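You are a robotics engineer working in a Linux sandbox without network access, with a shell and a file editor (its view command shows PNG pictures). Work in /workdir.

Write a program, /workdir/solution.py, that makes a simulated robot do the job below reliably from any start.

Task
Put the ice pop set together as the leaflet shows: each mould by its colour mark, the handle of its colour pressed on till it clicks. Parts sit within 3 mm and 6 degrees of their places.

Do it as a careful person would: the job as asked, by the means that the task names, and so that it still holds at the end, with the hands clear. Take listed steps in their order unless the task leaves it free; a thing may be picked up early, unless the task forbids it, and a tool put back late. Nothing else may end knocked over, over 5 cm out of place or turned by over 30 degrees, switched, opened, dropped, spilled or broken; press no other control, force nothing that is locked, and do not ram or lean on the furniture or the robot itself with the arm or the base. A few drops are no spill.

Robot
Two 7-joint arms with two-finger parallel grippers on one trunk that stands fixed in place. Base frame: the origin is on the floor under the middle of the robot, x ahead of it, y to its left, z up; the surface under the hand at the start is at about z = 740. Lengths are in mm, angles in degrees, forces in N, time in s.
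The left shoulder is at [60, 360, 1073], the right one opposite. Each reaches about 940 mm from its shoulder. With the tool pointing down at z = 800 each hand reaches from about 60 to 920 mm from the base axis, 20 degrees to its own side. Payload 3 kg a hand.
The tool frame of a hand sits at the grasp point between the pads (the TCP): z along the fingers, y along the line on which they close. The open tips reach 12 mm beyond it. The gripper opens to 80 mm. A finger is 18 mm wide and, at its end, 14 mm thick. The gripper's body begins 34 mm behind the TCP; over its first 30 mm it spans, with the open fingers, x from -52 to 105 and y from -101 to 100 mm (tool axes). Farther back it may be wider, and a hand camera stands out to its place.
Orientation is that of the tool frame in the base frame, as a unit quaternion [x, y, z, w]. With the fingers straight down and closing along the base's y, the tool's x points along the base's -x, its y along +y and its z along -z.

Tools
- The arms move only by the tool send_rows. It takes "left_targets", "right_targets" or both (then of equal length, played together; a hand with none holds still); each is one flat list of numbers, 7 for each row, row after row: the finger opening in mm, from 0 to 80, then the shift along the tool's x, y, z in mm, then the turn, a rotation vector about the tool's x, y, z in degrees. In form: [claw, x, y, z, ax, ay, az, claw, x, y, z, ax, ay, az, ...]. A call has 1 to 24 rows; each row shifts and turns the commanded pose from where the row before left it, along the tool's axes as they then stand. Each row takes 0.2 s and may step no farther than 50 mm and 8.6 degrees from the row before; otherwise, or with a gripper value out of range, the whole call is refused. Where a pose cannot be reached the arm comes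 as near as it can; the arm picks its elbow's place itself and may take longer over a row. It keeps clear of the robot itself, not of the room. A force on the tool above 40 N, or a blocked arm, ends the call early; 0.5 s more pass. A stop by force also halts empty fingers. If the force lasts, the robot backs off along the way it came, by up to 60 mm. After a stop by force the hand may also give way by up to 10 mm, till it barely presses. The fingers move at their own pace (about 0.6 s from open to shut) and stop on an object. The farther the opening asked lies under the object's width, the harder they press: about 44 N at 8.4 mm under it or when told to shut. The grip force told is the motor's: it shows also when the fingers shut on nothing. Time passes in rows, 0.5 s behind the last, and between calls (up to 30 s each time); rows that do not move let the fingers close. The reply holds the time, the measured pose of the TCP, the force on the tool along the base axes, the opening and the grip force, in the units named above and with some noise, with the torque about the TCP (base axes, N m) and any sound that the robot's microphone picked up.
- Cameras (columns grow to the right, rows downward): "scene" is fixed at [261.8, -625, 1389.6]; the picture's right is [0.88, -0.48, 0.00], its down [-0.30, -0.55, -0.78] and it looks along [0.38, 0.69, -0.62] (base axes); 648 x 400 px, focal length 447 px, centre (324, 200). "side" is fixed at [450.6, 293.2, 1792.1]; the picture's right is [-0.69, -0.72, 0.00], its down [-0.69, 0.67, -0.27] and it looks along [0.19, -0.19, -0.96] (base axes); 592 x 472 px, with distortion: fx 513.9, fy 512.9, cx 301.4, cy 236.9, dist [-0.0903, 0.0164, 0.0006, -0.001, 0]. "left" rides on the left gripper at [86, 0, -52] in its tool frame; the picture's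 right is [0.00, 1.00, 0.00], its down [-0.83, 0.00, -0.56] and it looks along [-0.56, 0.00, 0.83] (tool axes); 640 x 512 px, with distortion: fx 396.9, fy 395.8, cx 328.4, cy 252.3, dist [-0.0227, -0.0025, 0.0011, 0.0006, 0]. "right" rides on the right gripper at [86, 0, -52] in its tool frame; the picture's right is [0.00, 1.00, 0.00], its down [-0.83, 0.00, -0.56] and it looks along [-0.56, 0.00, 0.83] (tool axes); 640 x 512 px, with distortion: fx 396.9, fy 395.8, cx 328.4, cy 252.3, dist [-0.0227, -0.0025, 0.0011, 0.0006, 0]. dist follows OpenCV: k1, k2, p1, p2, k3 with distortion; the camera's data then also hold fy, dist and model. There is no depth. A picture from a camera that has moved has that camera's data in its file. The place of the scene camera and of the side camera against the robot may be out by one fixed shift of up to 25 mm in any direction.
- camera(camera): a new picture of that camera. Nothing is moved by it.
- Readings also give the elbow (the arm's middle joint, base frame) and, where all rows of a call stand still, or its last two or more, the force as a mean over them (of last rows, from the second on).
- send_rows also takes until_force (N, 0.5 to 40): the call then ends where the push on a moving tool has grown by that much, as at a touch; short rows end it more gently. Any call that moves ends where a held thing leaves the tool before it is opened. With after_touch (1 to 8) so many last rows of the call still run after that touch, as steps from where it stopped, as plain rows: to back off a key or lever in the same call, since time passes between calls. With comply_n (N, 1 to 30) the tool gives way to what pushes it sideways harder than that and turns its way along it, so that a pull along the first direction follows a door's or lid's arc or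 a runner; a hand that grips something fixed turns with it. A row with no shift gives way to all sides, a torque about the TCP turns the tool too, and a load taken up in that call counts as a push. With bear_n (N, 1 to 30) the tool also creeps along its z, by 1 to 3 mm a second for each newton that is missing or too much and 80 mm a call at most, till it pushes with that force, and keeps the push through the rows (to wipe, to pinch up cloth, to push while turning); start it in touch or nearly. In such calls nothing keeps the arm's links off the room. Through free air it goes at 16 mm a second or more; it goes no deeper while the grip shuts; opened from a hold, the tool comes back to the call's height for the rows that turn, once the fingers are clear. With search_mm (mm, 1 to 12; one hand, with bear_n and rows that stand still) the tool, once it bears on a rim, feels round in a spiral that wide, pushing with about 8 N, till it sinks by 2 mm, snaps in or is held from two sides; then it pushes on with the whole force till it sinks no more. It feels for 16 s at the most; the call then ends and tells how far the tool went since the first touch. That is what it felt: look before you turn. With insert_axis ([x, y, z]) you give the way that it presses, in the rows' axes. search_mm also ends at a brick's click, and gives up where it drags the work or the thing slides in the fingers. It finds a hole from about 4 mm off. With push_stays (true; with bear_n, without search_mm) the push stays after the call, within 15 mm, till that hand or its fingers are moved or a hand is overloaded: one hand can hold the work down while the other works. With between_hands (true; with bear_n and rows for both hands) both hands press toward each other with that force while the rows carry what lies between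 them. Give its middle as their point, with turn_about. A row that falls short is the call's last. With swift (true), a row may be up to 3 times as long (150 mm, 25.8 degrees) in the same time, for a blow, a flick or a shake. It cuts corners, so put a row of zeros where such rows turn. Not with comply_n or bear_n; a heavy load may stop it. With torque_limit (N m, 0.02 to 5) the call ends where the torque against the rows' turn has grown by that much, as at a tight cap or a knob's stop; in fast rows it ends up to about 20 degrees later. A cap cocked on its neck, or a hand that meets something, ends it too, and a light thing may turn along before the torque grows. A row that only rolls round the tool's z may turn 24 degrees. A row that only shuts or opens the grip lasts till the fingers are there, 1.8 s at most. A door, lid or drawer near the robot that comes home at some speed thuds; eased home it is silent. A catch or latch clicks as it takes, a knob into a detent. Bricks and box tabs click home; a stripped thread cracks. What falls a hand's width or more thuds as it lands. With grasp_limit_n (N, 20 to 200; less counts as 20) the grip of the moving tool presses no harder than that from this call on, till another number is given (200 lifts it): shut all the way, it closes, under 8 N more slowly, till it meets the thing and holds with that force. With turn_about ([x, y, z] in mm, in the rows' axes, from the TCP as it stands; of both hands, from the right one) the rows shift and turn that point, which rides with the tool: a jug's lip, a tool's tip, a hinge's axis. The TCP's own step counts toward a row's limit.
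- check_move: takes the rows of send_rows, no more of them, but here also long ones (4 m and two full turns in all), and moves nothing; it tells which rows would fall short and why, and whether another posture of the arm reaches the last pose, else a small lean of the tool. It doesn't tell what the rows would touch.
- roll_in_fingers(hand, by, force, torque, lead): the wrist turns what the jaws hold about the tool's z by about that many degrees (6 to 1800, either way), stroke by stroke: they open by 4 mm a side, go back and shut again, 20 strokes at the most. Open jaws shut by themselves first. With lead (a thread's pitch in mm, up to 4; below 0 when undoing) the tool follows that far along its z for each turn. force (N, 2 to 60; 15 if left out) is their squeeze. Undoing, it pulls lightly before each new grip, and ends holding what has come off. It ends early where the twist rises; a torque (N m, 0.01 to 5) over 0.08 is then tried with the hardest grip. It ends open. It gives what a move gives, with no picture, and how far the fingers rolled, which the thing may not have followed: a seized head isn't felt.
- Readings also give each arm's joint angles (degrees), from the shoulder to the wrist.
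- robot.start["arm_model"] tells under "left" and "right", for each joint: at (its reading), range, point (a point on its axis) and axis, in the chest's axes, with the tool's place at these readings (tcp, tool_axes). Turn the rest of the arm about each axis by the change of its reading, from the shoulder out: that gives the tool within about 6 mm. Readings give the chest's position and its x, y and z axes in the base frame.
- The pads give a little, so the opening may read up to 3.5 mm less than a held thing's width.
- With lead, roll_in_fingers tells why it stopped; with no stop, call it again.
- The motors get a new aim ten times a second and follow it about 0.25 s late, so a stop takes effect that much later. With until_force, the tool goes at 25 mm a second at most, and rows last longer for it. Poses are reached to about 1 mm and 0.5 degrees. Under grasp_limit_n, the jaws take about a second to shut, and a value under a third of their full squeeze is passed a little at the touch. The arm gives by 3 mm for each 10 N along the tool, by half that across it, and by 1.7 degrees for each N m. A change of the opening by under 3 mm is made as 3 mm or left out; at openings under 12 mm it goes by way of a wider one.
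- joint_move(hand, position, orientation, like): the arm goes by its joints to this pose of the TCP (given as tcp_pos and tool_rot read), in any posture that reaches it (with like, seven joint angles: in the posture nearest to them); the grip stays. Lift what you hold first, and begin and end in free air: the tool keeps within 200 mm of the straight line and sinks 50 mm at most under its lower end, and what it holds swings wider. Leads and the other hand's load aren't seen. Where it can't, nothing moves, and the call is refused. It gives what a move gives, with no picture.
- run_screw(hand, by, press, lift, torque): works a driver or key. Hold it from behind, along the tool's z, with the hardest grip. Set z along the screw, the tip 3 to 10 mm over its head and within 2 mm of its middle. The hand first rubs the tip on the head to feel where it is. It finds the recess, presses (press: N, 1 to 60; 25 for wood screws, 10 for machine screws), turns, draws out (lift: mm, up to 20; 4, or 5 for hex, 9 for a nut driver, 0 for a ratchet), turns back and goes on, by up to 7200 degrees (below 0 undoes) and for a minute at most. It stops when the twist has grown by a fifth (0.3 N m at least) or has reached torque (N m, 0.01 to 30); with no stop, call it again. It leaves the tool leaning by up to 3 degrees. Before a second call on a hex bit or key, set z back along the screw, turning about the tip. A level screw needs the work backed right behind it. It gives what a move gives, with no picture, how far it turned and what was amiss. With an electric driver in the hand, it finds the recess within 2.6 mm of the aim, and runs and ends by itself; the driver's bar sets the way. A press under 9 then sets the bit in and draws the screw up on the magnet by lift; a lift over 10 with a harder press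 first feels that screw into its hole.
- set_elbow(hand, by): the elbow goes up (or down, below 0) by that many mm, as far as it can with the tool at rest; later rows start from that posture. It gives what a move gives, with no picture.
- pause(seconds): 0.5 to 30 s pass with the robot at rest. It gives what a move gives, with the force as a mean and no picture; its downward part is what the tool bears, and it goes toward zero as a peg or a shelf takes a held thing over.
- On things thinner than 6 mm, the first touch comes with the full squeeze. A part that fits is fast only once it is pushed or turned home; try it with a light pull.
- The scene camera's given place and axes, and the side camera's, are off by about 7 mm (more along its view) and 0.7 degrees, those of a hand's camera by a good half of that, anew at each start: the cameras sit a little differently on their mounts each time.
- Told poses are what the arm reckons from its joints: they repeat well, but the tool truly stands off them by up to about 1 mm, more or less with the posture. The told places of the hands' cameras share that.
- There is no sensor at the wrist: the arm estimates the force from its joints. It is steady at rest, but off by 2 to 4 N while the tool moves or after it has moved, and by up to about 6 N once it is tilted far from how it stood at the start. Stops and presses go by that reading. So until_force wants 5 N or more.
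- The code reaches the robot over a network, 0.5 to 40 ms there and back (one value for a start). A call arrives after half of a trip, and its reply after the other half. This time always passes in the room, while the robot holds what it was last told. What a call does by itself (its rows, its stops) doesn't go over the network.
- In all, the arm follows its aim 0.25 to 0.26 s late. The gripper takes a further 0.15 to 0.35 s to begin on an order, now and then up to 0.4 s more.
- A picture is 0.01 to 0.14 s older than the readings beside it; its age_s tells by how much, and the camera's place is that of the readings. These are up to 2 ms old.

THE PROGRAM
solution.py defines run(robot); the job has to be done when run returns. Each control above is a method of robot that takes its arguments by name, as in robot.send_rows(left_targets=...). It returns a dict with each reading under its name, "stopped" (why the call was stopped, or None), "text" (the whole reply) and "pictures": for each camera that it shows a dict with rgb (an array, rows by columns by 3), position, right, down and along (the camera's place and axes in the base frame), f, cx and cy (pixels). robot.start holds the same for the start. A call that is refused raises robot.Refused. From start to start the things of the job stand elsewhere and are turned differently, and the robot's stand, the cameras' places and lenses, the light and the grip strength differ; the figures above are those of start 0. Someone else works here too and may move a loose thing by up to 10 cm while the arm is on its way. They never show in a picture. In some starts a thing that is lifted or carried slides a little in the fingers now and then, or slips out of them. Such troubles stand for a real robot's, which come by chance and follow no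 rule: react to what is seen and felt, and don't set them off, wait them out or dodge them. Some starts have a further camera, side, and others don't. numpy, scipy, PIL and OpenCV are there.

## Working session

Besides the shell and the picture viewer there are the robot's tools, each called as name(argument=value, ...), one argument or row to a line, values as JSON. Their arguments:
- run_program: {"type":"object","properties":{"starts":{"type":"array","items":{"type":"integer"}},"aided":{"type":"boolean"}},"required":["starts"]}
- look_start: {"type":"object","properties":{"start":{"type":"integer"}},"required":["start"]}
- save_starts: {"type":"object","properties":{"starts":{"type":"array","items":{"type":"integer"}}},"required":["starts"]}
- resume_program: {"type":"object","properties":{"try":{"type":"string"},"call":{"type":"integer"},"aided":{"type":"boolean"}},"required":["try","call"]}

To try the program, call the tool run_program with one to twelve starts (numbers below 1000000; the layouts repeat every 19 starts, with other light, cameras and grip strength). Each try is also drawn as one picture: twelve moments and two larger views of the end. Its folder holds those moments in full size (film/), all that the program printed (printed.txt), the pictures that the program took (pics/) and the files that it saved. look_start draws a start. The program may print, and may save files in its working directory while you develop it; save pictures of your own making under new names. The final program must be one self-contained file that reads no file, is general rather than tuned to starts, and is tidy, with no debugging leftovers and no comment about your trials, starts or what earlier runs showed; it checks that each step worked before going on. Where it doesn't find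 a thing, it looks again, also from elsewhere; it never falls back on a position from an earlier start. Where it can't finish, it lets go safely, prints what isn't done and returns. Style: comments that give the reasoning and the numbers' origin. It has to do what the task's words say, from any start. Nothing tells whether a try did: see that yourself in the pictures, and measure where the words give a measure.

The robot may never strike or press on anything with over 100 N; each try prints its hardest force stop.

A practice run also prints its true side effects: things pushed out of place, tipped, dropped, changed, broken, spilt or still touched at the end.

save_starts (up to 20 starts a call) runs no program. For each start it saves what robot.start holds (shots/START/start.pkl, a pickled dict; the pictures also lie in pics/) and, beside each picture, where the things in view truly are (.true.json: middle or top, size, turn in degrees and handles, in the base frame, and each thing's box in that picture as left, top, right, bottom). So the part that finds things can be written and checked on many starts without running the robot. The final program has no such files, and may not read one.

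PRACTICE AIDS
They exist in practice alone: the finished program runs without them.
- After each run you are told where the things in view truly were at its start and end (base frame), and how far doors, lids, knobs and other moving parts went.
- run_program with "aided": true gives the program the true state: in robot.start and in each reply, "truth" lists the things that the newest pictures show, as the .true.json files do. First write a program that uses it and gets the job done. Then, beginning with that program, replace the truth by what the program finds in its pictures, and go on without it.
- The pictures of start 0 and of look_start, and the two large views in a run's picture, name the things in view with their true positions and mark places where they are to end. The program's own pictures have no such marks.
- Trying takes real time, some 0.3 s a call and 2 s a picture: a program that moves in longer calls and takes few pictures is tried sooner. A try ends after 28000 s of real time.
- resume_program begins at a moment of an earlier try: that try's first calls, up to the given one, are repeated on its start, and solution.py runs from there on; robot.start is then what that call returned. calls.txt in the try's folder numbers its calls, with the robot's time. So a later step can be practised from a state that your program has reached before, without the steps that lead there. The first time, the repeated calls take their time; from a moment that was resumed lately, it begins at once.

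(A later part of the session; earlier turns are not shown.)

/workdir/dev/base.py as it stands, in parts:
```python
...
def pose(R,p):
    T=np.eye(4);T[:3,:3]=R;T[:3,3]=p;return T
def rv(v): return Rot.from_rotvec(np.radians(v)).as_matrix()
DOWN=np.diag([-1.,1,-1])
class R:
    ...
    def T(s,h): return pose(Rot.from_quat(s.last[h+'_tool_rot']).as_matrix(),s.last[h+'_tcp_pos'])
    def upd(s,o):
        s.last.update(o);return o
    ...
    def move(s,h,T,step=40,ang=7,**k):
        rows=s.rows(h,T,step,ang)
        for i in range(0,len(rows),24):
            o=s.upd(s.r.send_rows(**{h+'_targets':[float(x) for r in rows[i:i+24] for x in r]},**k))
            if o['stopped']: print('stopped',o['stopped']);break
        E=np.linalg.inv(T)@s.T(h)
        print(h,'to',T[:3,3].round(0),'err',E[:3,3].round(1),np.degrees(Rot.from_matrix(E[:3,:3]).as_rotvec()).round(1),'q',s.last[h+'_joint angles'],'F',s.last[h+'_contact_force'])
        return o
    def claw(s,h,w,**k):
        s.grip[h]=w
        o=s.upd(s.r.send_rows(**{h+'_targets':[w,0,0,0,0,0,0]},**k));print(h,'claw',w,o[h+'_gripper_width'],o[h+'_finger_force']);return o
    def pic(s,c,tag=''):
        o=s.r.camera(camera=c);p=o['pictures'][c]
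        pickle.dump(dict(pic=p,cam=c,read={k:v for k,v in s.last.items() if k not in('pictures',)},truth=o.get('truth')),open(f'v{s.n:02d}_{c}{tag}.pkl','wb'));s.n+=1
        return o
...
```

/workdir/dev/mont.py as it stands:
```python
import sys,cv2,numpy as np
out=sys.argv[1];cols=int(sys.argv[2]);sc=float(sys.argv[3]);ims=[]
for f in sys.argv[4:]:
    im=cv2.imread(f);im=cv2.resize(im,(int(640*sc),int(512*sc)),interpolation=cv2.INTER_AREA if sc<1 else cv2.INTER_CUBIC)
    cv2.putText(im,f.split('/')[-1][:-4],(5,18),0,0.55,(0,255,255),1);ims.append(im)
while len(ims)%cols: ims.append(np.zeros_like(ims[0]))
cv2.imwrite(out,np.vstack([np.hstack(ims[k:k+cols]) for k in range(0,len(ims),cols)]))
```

run_program(
  starts=[0],
  aided=true,
)

```text
start 0: the program ran to its end; ended at 48 s after 50 calls; force stops 0; side effects: handle yellow is still touched; picture: runs/003_start0/film.png
truly, at the start (base frame, mm): ice pop stand middle [696.0, 73.0, 775.0], turned 73.0 degrees; red ice pop mould middle [623.0, 376.0, 758.0], turned -79.0 degrees; orange ice pop mould middle [720.0, 476.0, 758.0], turned -79.0 degrees; yellow ice pop mould middle [637.0, 298.0, 758.0], turned -79.0 degrees; green ice pop mould middle [749.0, 318.0, 758.0], turned -79.0 degrees; blue ice pop mould middle [608.0, 455.0, 758.0], turned -79.0 degrees; purple ice pop mould middle [735.0, 397.0, 758.0], turned -79.0 degrees; red ice pop handle middle [713.0, -292.0, 803.0], turned -90.0 degrees; orange ice pop handle middle [598.0, -345.0, 759.0], turned -107.0 degrees; yellow ice pop handle middle [713.0, -132.0, 803.0], turned -90.0 degrees; green ice pop handle middle [643.0, -212.0, 803.0], turned -90.0 degrees; blue ice pop handle middle [713.0, -212.0, 803.0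], turned -90.0 degrees; purple ice pop handle middle [609.0, -125.0, 763.0], turned -159.0 degrees; handle drainer middle [678.0, -212.0, 773.0], turned -90.0 degrees; mould tray middle [679.0, 387.0, 747.0], turned -79.0 degrees
truly, at the end (base frame, mm): ice pop stand middle [696.0, 73.0, 775.0], turned 73.0 degrees; red ice pop mould middle [623.0, 375.0, 758.0], turned -79.0 degrees; orange ice pop mould middle [720.0, 475.0, 758.0], turned -79.0 degrees; yellow ice pop mould middle [663.0, 302.0, 758.0], turned -78.0 degrees; green ice pop mould middle [767.0, 321.0, 758.0], turned -88.0 degrees; blue ice pop mould middle [608.0, 454.0, 758.0], turned -79.0 degrees; purple ice pop mould middle [735.0, 396.0, 758.0], turned -79.0 degrees; red ice pop handle middle [713.0, -292.0, 803.0], turned -90.0 degrees; orange ice pop handle middle [598.0, -345.0, 759.0], turned -107.0 degrees; yellow ice pop handle middle [520.0, 14.0, 911.0], turned -180.0 degrees; green ice pop handle middle [643.0, -212.0, 803.0], turned -90.0 degrees; blue ice pop handle middle [713.0, -212.0, 803.0], turned -90.0 degrees; purple ice pop handle middle [609.0, -125.0, 763.0], turned -160.0 degrees; handle drainer middle [678.0, -212.0, 773.0], turned -90.0 degrees; mould tray middle [679.0, 386.0, 747.0], turned -79.0 degrees; pop leaflet middle [961.0, 17.0, 873.0], turned -94.0 degrees
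87, 0.0, -0.5]]
[[-0.0, 1.0, 0.0], [-1.0, -0.0, 0.0], [0.0, -0.0, 1.0]]
[[0.0, -1.0, 0.0], [1.0, 0.0, 0.0], [-0.0, 0.0, 1.0]]
[[-0.000e+00  1.000e+00 -0.000e+00  5.200e+02]
 [ 5.000e-01 -0.000e+00 -8.700e-01  4.322e+01]
 [-8.700e-01 -0.000e+00 -5.000e-01  8.935e+02]
 [ 0.000e+00  0.000e+00  0.000e+00  1.000e+00]]
left to [520. 104. 928.] err [0.5 0.6 0.1] [-0.2 -0.1 -0.1] q [78.2, 25.2, -66.1, 136.0, 96.4, 76.7, -141.0] F [0.0, -1.2, 0.0]
left to [520.  43. 894.] err [ 0.2 -0.9  0.4] [ 0.1 -0.1 -0.1] q [77.5, 32.0, -57.8, 132.0, 105.5, 75.4, -140.8] F [0.1, -0.6, 1.3]
0.0]
right_contact_force: [-1.6, -0.1, -0.5]
right_wrist_torque: [-0.28, -0.3, -0.34]
right_gripper_width: 8.4
right_finger_force: 43.8
right_joint angles: [-7.1, 17.4, 34.5, 130.6, 86.0, 43.1, -48.6]
right_elbow: [224.1, -333.2, 1353.9]
left joints allow a turn about the tool's z of: [70.0, -260.0]
chest position: [-0.0, 0.1, 1073.0]
chest axes: [[1.0, 0.0, 0.0], [0.0, 1.0, 0.0], [0.0, 0.0, 1.0]]
left claw 0 11.0 44.1
right claw 30 30.4 0.2
right to [520. -72. 960.] err [0.7 0.1 0.4] [-0.2 -0.1  0.2] q [-11.8, 9.2, 32.0, 135.3, 82.5, 50.9, -45.6] F [-1.3, 2.4, -0.2]
right claw 0 0.0 29.8
right to [520. -46. 945.] err [-1.1 -0.6 -0.2] [-0.2 -0.   0.3] q [-9.4, 13.4, 33.1, 132.9, 84.3, 47.1, -46.9] F [-1.7, -2.0, -0.1]
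10 every row is in reach
20 every row is in reach
30 every row is in reach
40 every row is in reach
50 every row is in reach
60 every row is in reach
70 every row is in reach
80 every row is in reach
dict_keys(['stopped', 'text', 'every row is in reach', 'truth', 'pictures'])
20 every row is in reach
40 every row is in reach
60 every row is in reach
80 every row is in reach
100 every row is in reach
120 every row is in reach
140 right hand would fall short: row 4 (row 4: the arm would meet the other arm; short by 7.0 mm and 0.0 degrees; no clear posture reaches the last pose from here; it does with the tool turned by [11.0, 5.0, 9.0] degrees about the base axes)
{'stopped': None, 'text': 'right hand would fall short: row 4 (row 4: the arm would meet the other arm; short by 7.0 mm and 0.0 degrees; no clear posture reaches the last pose from here; it does with the tool turned by [11.0, 5.0, 9.0] degrees about the base axes)', 'right hand would fall short': 'row 4 (row 4: the arm would meet the other arm; short by 7.0 mm and 0.0 degrees; no clear posture reaches the last pose from here; it does with the tool turned by [11.0, 5.0, 9.0] degrees about the base axes)', 'pictures': {}}
```

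```bash
cd /workdir; head -42 runs/003_start0/printed.txt | cut -c1-170; ls runs/003_start0/pics/*.png | tr '\n' ' '; P=runs/003_start0/pics; python3 dev/mont.py my/a.png 4 .6 $(ls $P/*.png | grep -v /000_ | grep -v side)
```

```text
[[-9.0000e-01 -1.9000e-01  4.0000e-01  6.0523e+02]
 [-1.7000e-01  9.8000e-01  8.0000e-02  2.9140e+02]
 [-4.1000e-01  0.0000e+00 -9.1000e-01  7.6448e+02]
 [ 0.0000e+00  0.0000e+00  0.0000e+00  1.0000e+00]]
left to [581. 287. 819.] err [ 1.  -0.4  0.4] [ 0.1 -0.2  0.1] q [32.7, 26.8, -32.6, 136.3, -66.4, -8.1, 84.3] F [1.1, 1.3, -0.5]
left to [605. 291. 764.] err [-0.5  1.   0.4] [ 0.1  0.2 -0.1] q [34.0, 40.2, -34.8, 128.6, -62.0, -15.0, 85.3] F [0.4, 0.3, 1.6]
left claw 0 46.2 43.5
stopped stopped in row 4 (left hand): the held thing left the tool; the commanded pose is now the measured one
left to [605. 291. 914.] err [0.3 0.1 0.2] [-0.1  0.6  0. ] q [1.9, 9.9, 1.8, 139.5, -39.1, 9.7, 51.7] F [0.7, 0.7, -0.3]
[[ 4.8000e-01 -2.9000e-01  8.3000e-01  6.8646e+02]
 [-1.5000e-01 -9.6000e-01 -2.5000e-01  1.5121e+02]
 [ 8.7000e-01 -0.0000e+00 -5.0000e-01  8.2630e+02]
 [ 0.0000e+00  0.0000e+00  0.0000e+00  1.0000e+00]]
left to [686. 151. 936.] err [-0.3 -0.   0.3] [-0.1  0.1 -0.2] q [65.8, 32.3, -46.7, 114.7, 162.0, 18.9, 40.5] F [0.3, 0.5, 0.6]
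left to [686. 151. 901.] err [ 0.6 -1.  -0.2] [-0.  -0.2  0.4] q [67.4, 38.3, -48.2, 114.8, 163.4, 22.6, 43.2] F [1.3, -0.4, 0.8]
left to [686. 151. 858.] err [-1.   0.7  0.5] [0.1 0.  0.2] q [77.1, 54.2, -56.9, 115.3, 163.6, 29.6, 59.5] F [1.2, -0.8, 1.7]
left claw 58 58.4 0.1
er_width: 80.0
right_finger_force: 0.1
right_joint angles: [12.5, 3.7, 4.9, 115.4, -0.4, 61.0, 17.6]
right_elbow: [157.9, -331.0, 1383.0]
left joints allow a turn about the tool's z of: [320.0, -60.0]
chest position: [-0.0, 0.1, 1073.0]
chest axes: [[1.0, 0.0, 0.0], [0.0, 1.0, 0.0], [0.0, 0.0, 1.0]]
left to [637. 166. 888.] err [-0.  -0.  -0.2] [ 0.  -0.  -0.3] q [85.9, 45.9, -63.1, 127.0, 163.1, 30.9, 56.3] F [-0.2, -0.6, 0.5]
   TRUE ice pop stand [696.0, 73.0, 775.0] 73.0 0
   TRUE yellow ice pop mould [663.0, 302.0, 758.0] -78.0 84
   TRUE yellow ice pop handle [713.0, -132.0, 803.0] -90.0 0
left to [ 500.  200. 1000.] err [ 0.3  0.6 -0.2] [ 0.2 -0.3  0.2] q [115.0, 50.1, -102.7, 135.4, 53.0, 70.0, -18.6] F [1.0, 0.5, -0.8]
right to [ 713. -132.  911.] err [ 0.1 -0.3 -0.4] [-0.   0.2 -0.2] q [7.4, 35.8, 14.2, 92.2, -10.4, 53.4, -64.9] F [-1.5, -1.0, 0.4]
right to [ 713. -132.  841.] err [0.4 0.  0.1] [-0.   0.2  0.2] q [8.2, 42.2, 12.9, 92.6, -12.0, 46.6, -63.7] F [-2.4, -0.5, 0.9]
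right claw 0 8.4 44.2
right to [ 713. -132.  991.] err [0.9 0.5 0. ] [ 0.1 -0.2  0.1] q [6.4, 30.0, 15.6, 89.4, -8.6, 61.6, -65.8] F [-1.4, -0.6, -1.6]
right to [520. -20. 930.] err [-0.1  0.2  0.3] [ 0.2  0.  -0.3] q [-7.1, 17.3, 34.5, 130.6, 86.1, 43.1, -48.6] F [0.5, -0.9, -0.5]
[[-1.000e+00 -0.000e+00  0.000e+00  5.200e+02]
 [ 0.000e+00 -5.000e-01 -8.700e-01  1.291e+01]
 [ 0.000e+00 -8.700e-01  5.000e-01  9.110e+02]
 [ 0.000e+00  0.000e+00  0.000e+00  1.000e+00]]
[[-0.5, -0.0, -0.87], [0.75, -0.5, -0.43], [-0.43, -0.87, 0.25]]
[[0.5, 0.0, -0.87], [-0.75, 0.5, -0.43], [0.43, 0.87, 0.25]]
[[-0.5, -0.0, 0.87], [-0.75, -0.5, -0.43], [0.43, -0.87, 0.25]]
[[0.5, 0.0, 0.87], [0.75, 0.5, -0.43], [-0.43, 0.87, 0.25]]
runs/003_start0/pics/000_left.png runs/003_start0/pics/000_right.png runs/003_start0/pics/000_scene.png runs/003_start0/pics/000_side.png runs/003_start0/pics/002_left.png runs/003_start0/pics/007_left.png runs/003_start0/pics/011_left.png runs/003_start0/pics/013_left.png runs/003_start0/pics/017_left.png runs/003_start0/pics/018_side.png runs/003_start0/pics/022_right.png runs/003_start0/pics/027_right.png runs/003_start0/pics/031_left.png runs/003_start0/pics/032_right.png runs/003_start0/pics/035_left.png runs/003_start0/pics/039_left.png runs/003_start0/pics/040_right.png 
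```

View /workdir/my/a.png

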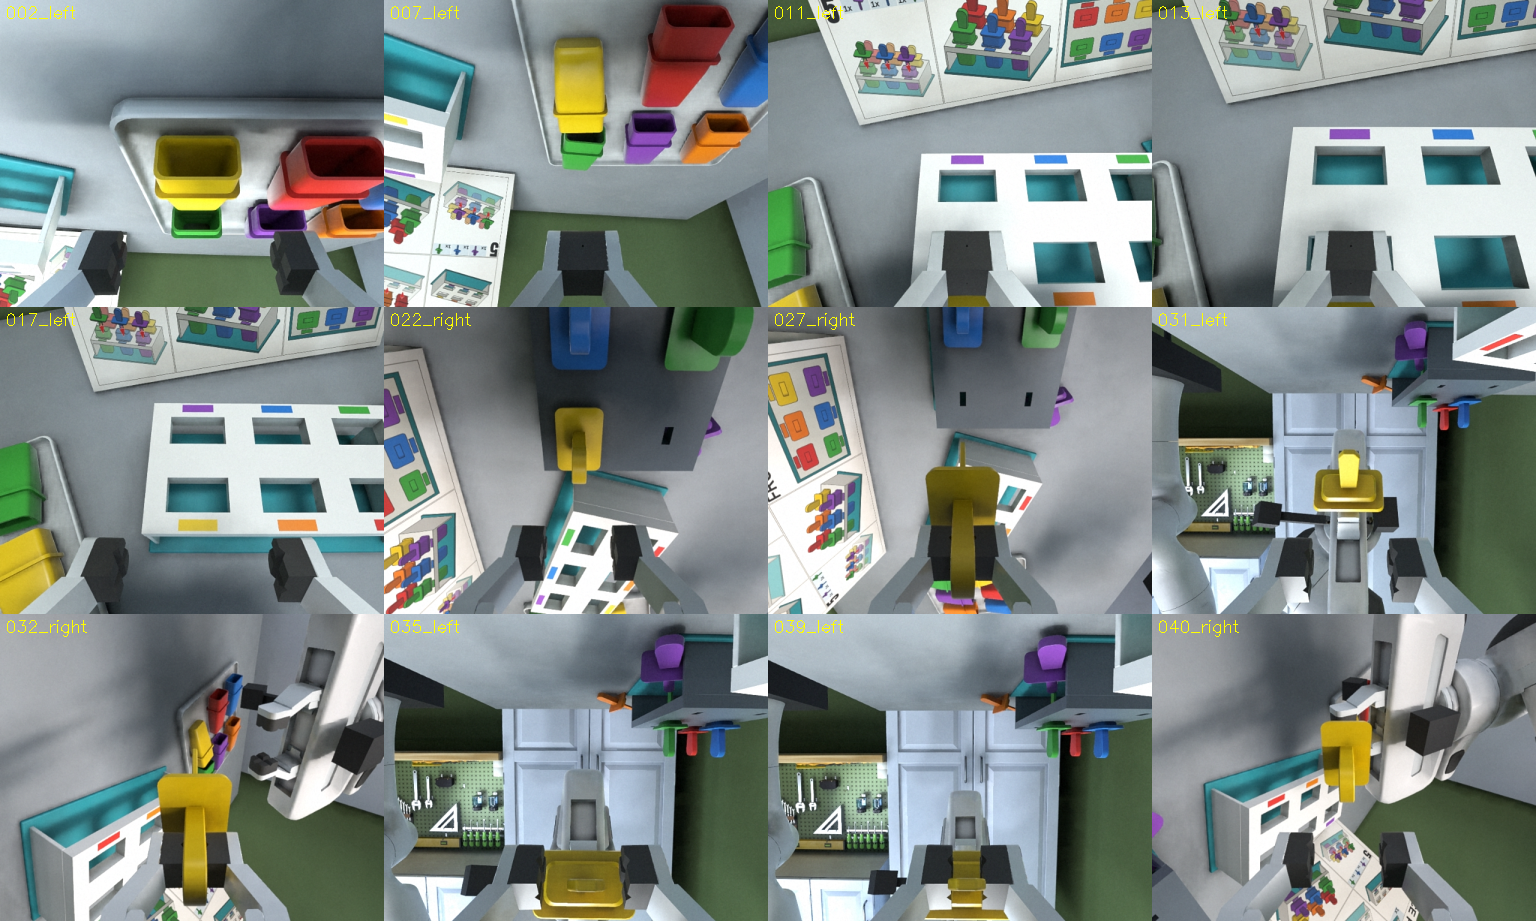

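```bash
cd /workdir; cat dev/base.py > solution.py; cat >> solution.py <<'EOF'
def G(axis,c,phi,flip=0):
    R0=np.diag([-1.,1,-1]) if axis=='y' else rv([0,0,90])@np.diag([-1.,1,-1])
    return pose(R0@rv([0,phi,0])@rv([0,0,180*flip]),c)
def sh(T,v): return T@pose(np.eye(3),v)
def up(T,z): return pose(np.eye(3),[0,0,z])@T
def show(r,names):
    o=r.pic('right')
    for t in o['truth']:
        if any(n in t['name'] for n in names): print('   TRUE',t['name'],t['centre'],t['yaw'],t['tilt'])
def extra(o): print('    ',[l for l in o['text'].split('\n') if not l.startswith(('left_','right_','chest','clock','left j','right j'))])
def run(robot):
    r=R(robot)
    print([ (t['name'][:8],t['centre'],t['yaw'],t['tilt']) for t in robot.start['truth'] if 'orange' in t['name'] or 'purple' in t['name'] or 'stand' in t['name']])
    r.move('right',pose(DOWN,[500,-200,1050]))
    S=pose(rv([0,0,73]),[696,73,810])
    for name,c,hole,drop in(('yellow',[637.5,297.5,758.2],[72,29],32),('red',[623,375.5,758.2],[-72,29],15)):
        M=pose(rv([0,0,-79.3])@rv([84.3,0,0]),c)
        for phi in(-60,60):
            for f in(0,1):
                g=G('x',[0,0,33],phi,f);T=M@g
                if T[2,2]<-.7 and T[0,0]<0: best=g
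        g=best;T=up(M@g,3);g=np.linalg.inv(M)@T
        r.grip['left']=60
        r.move('left',up(T,150))
        r.move('left',sh(T,[0,0,-60]));r.move('left',T,step=20);r.claw('left',0)
        o=r.move('left',up(T,150),step=20);extra(o);r.pic('left')
        if r.last['left_gripper_width']<10: continue
        for s in(0,180):
            P=S@pose(rv([0,0,s]),[*hole,-17])
            if (P@g)[0,2]>0:break
        r.move('left',up(P@g,110));r.move('left',up(P@g,75));r.pic('left')
        o=r.move('left',up(P@g,drop),step=10,until_force=8);extra(o);r.pic('left')
        o=r.claw('left',58);extra(o);r.move('left',sh(up(P@g,drop),[0,0,-60]));r.pic('left');r.move('left',sh(up(P@g,150),[0,0,-60]))
    r.move('left',pose(DOWN,[500,350,1000]))
    # handle from the drainer, by the right hand, into the red mould's place
    H=pose(rv([0,0,-90]),[713,-292,803])
    best=None
    for f in(0,1):
        for phi in(-20,20):
            g=G('y',[0,0,38],phi,f)
            if (H@g)[1,0]<0 and (H@g)[1,2]>0:best=g
    g=best
    r.grip['right']=30
    r.move('right',up(H@g,70));r.pic('right');r.move('right',H@g,step=20);r.claw('right',0);o=r.move('right',up(H@g,150),step=20);extra(o);r.pic('right')
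    for s in(0,180):
        P=S@pose(rv([0,0,s]),[-72,29,28-10])
        if (P@g)[1,2]>0:break
    r.move('right',up(P@g,80));show(r,['red','yellow ice pop m','stand']);r.move('right',up(P@g,15));r.pic('right')
    o=r.move('right',up(P@g,-3),step=2,until_force=6);extra(o);r.pic('right')
    for k in range(12):
        o=r.upd(robot.send_rows(right_targets=[0,*(r.T('right')[:3,:3].T@[0,0,-1.5]),0,0,0,0,0,0,0,0,0,0,0,0,0,0,0,0,0]));print(o['right_tcp_pos'],o['right_contact_force'],(P@g)[:3,3].round(1));extra(o)
        if o['right_contact_force'][2]>33 or o['stopped']:break
    r.pic('right');r.claw('right',30);r.move('right',up(P@g,70));show(r,['red','yellow ice pop m','stand'])
EOF
```

```text
(no output)
```

run_program(
  starts=[19,38],
  aided=true,
)

```text
start 19: the program ran to its end; ended at 82 s after 60 calls; force stops 0; side effects: none; picture: runs/004_start19/film.png
truly, at the start (base frame, mm): ice pop stand middle [696.0, 73.0, 775.0], turned 73.0 degrees; red ice pop mould middle [623.0, 376.0, 758.0], turned -79.0 degrees; orange ice pop mould middle [720.0, 476.0, 758.0], turned -79.0 degrees; yellow ice pop mould middle [637.0, 298.0, 758.0], turned -79.0 degrees; green ice pop mould middle [749.0, 319.0, 758.0], turned -79.0 degrees; blue ice pop mould middle [608.0, 455.0, 758.0], turned -79.0 degrees; purple ice pop mould middle [735.0, 397.0, 758.0], turned -79.0 degrees; red ice pop handle middle [713.0, -292.0, 803.0], turned -90.0 degrees; orange ice pop handle middle [598.0, -345.0, 759.0], turned -107.0 degrees; yellow ice pop handle middle [713.0, -132.0, 803.0], turned -90.0 degrees; green ice pop handle middle [643.0, -212.0, 803.0], turned -90.0 degrees; blue ice pop handle middle [713.0, -212.0, 803.0], turned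 -90.0 degrees; purple ice pop handle middle [609.0, -125.0, 763.0], turned -159.0 degrees; handle drainer middle [678.0, -212.0, 773.0], turned -90.0 degrees; mould tray middle [678.0, 387.0, 747.0], turned -79.0 degrees
truly, at the end (base frame, mm): ice pop stand middle [696.0, 73.0, 775.0], turned 73.0 degrees; red ice pop mould middle [648.0, 13.0, 793.0], turned 73.0 degrees; orange ice pop mould middle [724.0, 481.0, 758.0], turned -80.0 degrees; yellow ice pop mould middle [690.0, 150.0, 793.0], turned 73.0 degrees; green ice pop mould middle [751.0, 322.0, 758.0], turned -80.0 degrees; blue ice pop mould middle [612.0, 461.0, 758.0], turned -80.0 degrees; purple ice pop mould middle [738.0, 402.0, 758.0], turned -81.0 degrees; red ice pop handle middle [648.0, 13.0, 829.0], turned -107.0 degrees; orange ice pop handle middle [598.0, -345.0, 759.0], turned -107.0 degrees; yellow ice pop handle middle [713.0, -132.0, 803.0], turned -90.0 degrees; green ice pop handle middle [643.0, -212.0, 803.0], turned -90.0 degrees; blue ice pop handle middle [713.0, -212.0, 803.0], turned -90.0 degrees; purple ice pop handle middle [609.0, -125.0, 763.0], turned -159.0 degrees; handle drainer middle [678.0, -212.0, 773.0], turned -90.0 degrees; mould tray middle [681.0, 391.0, 747.0], turned -80.0 degrees; pop leaflet middle [961.0, 17.0, 873.0], turned -94.0 degrees
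-0.9, 29.7, 3.1, 102.0, 24.4, 50.7, -104.3] F [-1.6, 0.8, -0.5]
right to [ 713. -292.  841.] err [-0.3 -0.1 -0.4] [ 0.1  0.  -0.1] q [-1.4, 36.4, 4.3, 102.3, 25.7, 43.5, -107.1] F [-2.5, 0.0, 0.7]
right claw 0 8.5 28.2
right to [ 713. -292.  991.] err [-0.3  1.4 -0.8] [ 0.2 -0.   0.1] q [-0.2, 22.7, 1.8, 100.5, 22.8, 58.3, -100.8] F [-1.3, 1.1, -1.1]
     []
right to [647.  13. 946.] err [-0.1 -1.1  0.8] [ 0.2  0.1 -0. ] q [26.6, 27.4, 4.6, 104.2, 19.3, 35.0, -57.0] F [-2.2, -0.3, 0.4]
   TRUE ice pop stand [695.0, 73.0, 775.0] 73.0 0
   TRUE red ice pop mould [646.0, 13.0, 793.0] 73.0 0
   TRUE yellow ice pop mould [690.0, 150.0, 793.0] 73.0 0
   TRUE red ice pop handle [649.0, 12.0, 908.0] -107.0 0
right to [647.  13. 881.] err [-0.8  0.3 -0.7] [-0.1  0.   0.1] q [25.4, 33.6, 6.5, 104.5, 21.0, 28.8, -59.8] F [-2.2, 0.5, -0.8]
stopped stopped in row 10 (right hand): the force on the tool changed by as much as was asked; the commanded pose now lies on the row's line, as far along as the tool got
right to [647.  13. 863.] err [-1.7  0.3 -4.4] [-0.2  0.1  0.1] q [25.2, 35.1, 6.8, 104.3, 21.1, 27.6, -60.3] F [-2.1, 1.4, 0.7]
     ["stopped in row 10 (right hand): the force on the tool changed by as much as was asked; the commanded pose now lies on the row's line, as far along as the tool got"]
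[647.0, 12.8, 867.6] [-2.1, 1.6, 2.9] [647.2  12.6 866. ]
     []
[647.0, 12.9, 867.5] [-3.0, 1.3, 6.1] [647.2  12.6 866. ]
     []
[647.1, 13.0, 867.5] [-3.5, 1.5, 7.8] [647.2  12.6 866. ]
     []
[647.1, 12.9, 867.4] [-3.7, 2.3, 11.0] [647.2  12.6 866. ]
     []
[647.3, 13.0, 867.4] [-5.5, 0.4, 13.1] [647.2  12.6 866. ]
     []
[647.4, 13.0, 867.3] [-5.5, 1.8, 16.0] [647.2  12.6 866. ]
     []
[647.5, 13.0, 867.2] [-6.2, 1.4, 17.6] [647.2  12.6 866. ]
     []
[647.9, 13.0, 867.3] [-6.7, 1.1, 19.7] [647.2  12.6 866. ]
     []
[647.3, 13.2, 866.5] [-8.1, -0.5, 21.7] [647.2  12.6 866. ]
     ['heard: snap']
[647.5, 13.3, 866.4] [-8.0, 0.7, 23.8] [647.2  12.6 866. ]
     []
[647.7, 13.4, 866.4] [-9.2, 0.3, 27.1] [647.2  12.6 866. ]
     []
[648.2, 13.5, 866.4] [-9.8, -0.1, 28.8] [647.2  12.6 866. ]
     []
right claw 30 29.6 0.0
right to [647.  13. 936.] err [ 6.4  1.  15.2] [-0.2  0.3 -0.1] q [25.2, 29.6, 6.3, 104.8, 19.2, 32.6, -57.8] F [-2.0, 1.1, -0.6]
   TRUE ice pop stand [696.0, 73.0, 775.0] 73.0 0
   TRUE red ice pop mould [648.0, 13.0, 793.0] 73.0 0
   TRUE yellow ice pop mould [690.0, 150.0, 793.0] 73.0 0
   TRUE red ice pop handle [648.0, 13.0, 829.0] -107.0 0

start 38: the program ran to its end; ended at 84 s after 60 calls; force stops 0; side effects: none; picture: runs/004_start38/film.png
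truly, at the start (base frame, mm): ice pop stand middle [696.0, 73.0, 775.0], turned 73.0 degrees; red ice pop mould middle [623.0, 376.0, 758.0], turned -79.0 degrees; orange ice pop mould middle [720.0, 476.0, 758.0], turned -79.0 degrees; yellow ice pop mould middle [637.0, 298.0, 758.0], turned -79.0 degrees; green ice pop mould middle [749.0, 319.0, 758.0], turned -79.0 degrees; blue ice pop mould middle [608.0, 455.0, 758.0], turned -79.0 degrees; purple ice pop mould middle [735.0, 397.0, 758.0], turned -79.0 degrees; red ice pop handle middle [713.0, -292.0, 803.0], turned -90.0 degrees; orange ice pop handle middle [598.0, -345.0, 759.0], turned -107.0 degrees; yellow ice pop handle middle [713.0, -132.0, 803.0], turned -90.0 degrees; green ice pop handle middle [643.0, -212.0, 803.0], turned -90.0 degrees; blue ice pop handle middle [713.0, -212.0, 803.0], turned -90.0 degrees; purple ice pop handle middle [609.0, -125.0, 763.0], turned -159.0 degrees; handle drainer middle [678.0, -212.0, 773.0], turned -90.0 degrees; mould tray middle [678.0, 387.0, 747.0], turned -79.0 degrees; pop leaflet middle [961.0, 17.0, 873.0], turned -94.0 degrees
truly, at the end (base frame, mm): ice pop stand middle [696.0, 73.0, 775.0], turned 73.0 degrees; red ice pop mould middle [649.0, 13.0, 793.0], turned 73.0 degrees; orange ice pop mould middle [720.0, 475.0, 758.0], turned -79.0 degrees; yellow ice pop mould middle [690.0, 150.0, 793.0], turned 73.0 degrees; green ice pop mould middle [751.0, 318.0, 758.0], turned -79.0 degrees; blue ice pop mould middle [609.0, 453.0, 758.0], turned -79.0 degrees; purple ice pop mould middle [736.0, 396.0, 758.0], turned -79.0 degrees; red ice pop handle middle [649.0, 13.0, 829.0], turned -107.0 degrees; orange ice pop handle middle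 [598.0, -345.0, 759.0], turned -107.0 degrees; yellow ice pop handle middle [713.0, -132.0, 803.0], turned -90.0 degrees; green ice pop handle middle [643.0, -212.0, 803.0], turned -90.0 degrees; blue ice pop handle middle [713.0, -212.0, 803.0], turned -90.0 degrees; purple ice pop handle middle [609.0, -125.0, 763.0], turned -159.0 degrees; handle drainer middle [678.0, -212.0, 773.0], turned -90.0 degrees; mould tray middle [680.0, 385.0, 747.0], turned -79.0 degrees; pop leaflet middle [961.0, 17.0, 873.0], turned -94.0 degrees
 3.6, 102.8, 24.1, 49.8, -104.2] F [0.8, -1.6, -0.8]
right to [ 713. -292.  841.] err [-0.4  0.4 -0.7] [ 0.1  0.  -0.1] q [-1.9, 36.4, 4.9, 102.5, 25.3, 43.4, -107.0] F [-0.1, 0.6, -0.5]
right claw 0 8.5 40.1
right to [ 713. -292.  991.] err [ 1.   0.1 -0.1] [-0.2 -0.  -0.1] q [-0.8, 23.1, 2.4, 99.9, 22.4, 58.6, -100.8] F [-0.3, -1.7, -0.8]
     []
right to [647.  13. 946.] err [-1.3 -1.2  0.5] [ 0.1 -0.2  0.2] q [25.8, 27.5, 5.4, 104.0, 19.3, 35.1, -56.9] F [0.6, -1.5, -2.0]
   TRUE ice pop stand [696.0, 73.0, 775.0] 73.0 0
   TRUE red ice pop mould [647.0, 13.0, 793.0] 73.0 0
   TRUE yellow ice pop mould [689.0, 150.0, 793.0] 73.0 0
   TRUE red ice pop handle [649.0, 14.0, 908.0] -107.0 0
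right to [647.  13. 881.] err [-0.1 -0.2 -1.4] [ 0.1 -0.2  0.2] q [24.8, 33.5, 7.1, 104.8, 20.6, 28.4, -59.7] F [-0.5, -0.5, -0.3]
stopped stopped in row 9 (right hand): the force on the tool changed by as much as was asked; the commanded pose now lies on the row's line, as far along as the tool got
right to [647.  13. 863.] err [-1.9  0.3 -4.9] [-0.2  0.  -0.3] q [24.5, 35.1, 7.5, 104.4, 20.6, 27.5, -60.5] F [-0.8, -0.7, -0.5]
     ["stopped in row 9 (right hand): the force on the tool changed by as much as was asked; the commanded pose now lies on the row's line, as far along as the tool got"]
[647.1, 12.8, 868.2] [-0.9, -0.4, 2.1] [647.2  12.6 866. ]
     []
[647.2, 12.8, 868.1] [-1.7, -0.9, 5.6] [647.2  12.6 866. ]
     []
[647.4, 12.8, 868.1] [-2.3, -1.1, 7.6] [647.2  12.6 866. ]
     []
[647.6, 12.6, 867.9] [-3.6, -1.8, 10.9] [647.2  12.6 866. ]
     []
[647.6, 12.6, 867.9] [-2.1, -1.0, 12.2] [647.2  12.6 866. ]
     []
[647.7, 12.6, 867.8] [-3.1, -1.2, 15.2] [647.2  12.6 866. ]
     []
[647.8, 12.6, 867.8] [-3.5, -1.6, 16.8] [647.2  12.6 866. ]
     []
[647.7, 12.5, 867.1] [-6.3, -4.2, 18.8] [647.2  12.6 866. ]
     ['heard: snap']
[647.8, 12.6, 867.0] [-4.3, -3.0, 19.8] [647.2  12.6 866. ]
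     []
[647.9, 12.6, 867.0] [-4.9, -3.2, 21.6] [647.2  12.6 866. ]
     []
[648.1, 12.7, 867.0] [-5.6, -5.3, 25.0] [647.2  12.6 866. ]
     []
[648.3, 12.8, 867.1] [-6.6, -4.0, 26.9] [647.2  12.6 866. ]
     []
right claw 30 30.6 0.0
right to [647.  13. 936.] err [ 5.4  1.3 15.9] [-0.5  0.6  0.4] q [24.9, 29.8, 6.7, 104.5, 18.7, 33.1, -56.9] F [0.3, 0.5, -1.5]
   TRUE ice pop stand [696.0, 73.0, 775.0] 73.0 0
   TRUE red ice pop mould [649.0, 13.0, 793.0] 73.0 0
   TRUE yellow ice pop mould [690.0, 150.0, 793.0] 73.0 0
   TRUE red ice pop handle [649.0, 13.0, 829.0] -107.0 0
```

```bash
cd /workdir
sed -n 2,30p runs/004_start19/printed.txt | cut -c1-160;  python3 dev/mont.py my/a.png 4 .6 $(ls runs/004_start19/pics/*.png | grep -v /000_ | sed -n '1,4p;9,16p')
```

```text
right to [ 500. -200. 1050.] err [ 0.5 -0.3 -0.5] [ 0.  -0.1  0. ] q [16.1, -12.3, 3.8, 135.6, 1.0, 56.7, 19.2] F [1.0, 1.3, 0.5]
left to [605. 291. 914.] err [-0.1  0.6 -1.3] [-0.4  0.2 -0.1] q [3.1, 9.7, 0.5, 139.4, -40.2, 9.8, 53.0] F [-0.4, 1.9, 0.7]
left to [581. 287. 819.] err [ 0.2 -1.   0.8] [ 0.5 -0.   0. ] q [30.3, 26.7, -30.5, 135.2, -70.5, -7.5, 87.7] F [0.1, -0.6, -0.7]
left to [605. 291. 764.] err [-2.1 -0.3 -2.2] [ 0.5 -0.2 -0.1] q [35.9, 41.1, -37.3, 127.7, -65.9, -16.7, 90.0] F [-2.5, 0.5, 7.2]
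left claw 0 46.2 27.4
left to [605. 291. 914.] err [2.4 0.5 2.8] [-0.7 -0.1 -0.4] q [4.3, 10.2, -0.9, 139.4, -42.9, 9.2, 55.8] F [-1.1, -1.5, -1.1]
     []
left to [686. 151. 936.] err [-0.1  0.9  0.4] [-0.3 -0.   0.3] q [65.3, 32.0, -46.1, 114.5, 161.9, 18.6, 39.8] F [0.1, -2.4, -0.3]
left to [686. 151. 901.] err [ 0.3 -1.2 -0.1] [ 0.1  0.1 -0. ] q [68.1, 38.8, -48.9, 115.0, 163.7, 22.9, 43.9] F [-0.1, -3.1, 0.2]
left to [686. 151. 858.] err [-1.2  0.3 -0.9] [ 0.2 -0.1  0.3] q [76.0, 52.6, -55.8, 115.4, 164.2, 29.1, 57.1] F [-0.3, -0.4, -0.3]
     []
left claw 58 58.1 0.1
     []
left to [637. 166. 888.] err [ 0.4 -0.6  0.7] [ 0.1 -0.2  0. ] q [84.7, 44.6, -62.0, 126.6, 163.7, 30.2, 54.1] F [0.2, -2.3, -0.3]
left to [ 637.  166. 1006.] err [-0.6  0.1 -1. ] [-0.4  0.2  0.2] q [94.5, 27.4, -73.7, 126.2, 150.7, 17.4, 53.6] F [-0.2, -1.5, -0.4]
left to [591. 369. 914.] err [-0.   0.3  0.2] [ 0.2  0.1 -0.1] q [82.6, 39.6, -76.2, 138.2, 79.8, 27.2, -43.4] F [0.9, -0.2, 0.0]
left to [566. 365. 819.] err [ 0.6  0.  -0.6] [ 0.1 -0.  -0.1] q [72.8, 46.5, -60.1, 136.6, 104.4, 24.2, -60.6] F [-0.5, -0.1, 0.1]
left to [591. 369. 764.] err [0.5 0.4 0.1] [ 0.   0.1 -0.1] q [64.9, 56.1, -53.3, 128.4, 111.8, 26.6, -63.8] F [-0.9, -0.7, 1.6]
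left claw 0 45.5 27.5
left to [591. 369. 914.] err [-0.6  0.6  0. ] [ 0.1  0.3 -0.1] q [82.3, 39.1, -76.0, 138.2, 79.2, 27.0, -43.4] F [0.2, -1.4, -1.1]
     []
left to [644.  13. 936.] err [-0.9  0.4  0.5] [-0.2  0.3  0.4] q [90.9, 51.1, -60.3, 106.7, 162.1, 10.2, 65.7] F [-0.4, -0.8, 0.0]
left to [644.  13. 901.] err [-0.1 -0.9 -0.4] [ 0.3 -0.1  0.2] q [91.7, 57.8, -60.7, 106.5, 162.7, 12.4, 71.4] F [-0.5, -1.9, 1.0]
left to [644.  13. 841.] err [-0.1  1.5 -0.1] [ 0.  -0.  -0.3] q [94.9, 72.9, -62.7, 105.3, 163.7, 17.5, 85.2] F [-1.4, -1.9, 3.2]
     []
left claw 58 57.7 0.1
     []
left to [595.  29. 871.] err [-0.  -0.7 -0.2] [-0.2 -0.  -0.2] q [104.6, 67.7, -66.5, 117.7, 163.7, 19.5, 84.2] F [-0.2, -1.9, 0.1]
left to [ 595.   29. 1006.] err [-0.4  0.5  0.2] [0.2 0.  0.3] q [108.5, 46.9, -73.6, 118.7, 145.6, 9.0, 83.1] F [0.3, -1.6, -1.6]
```

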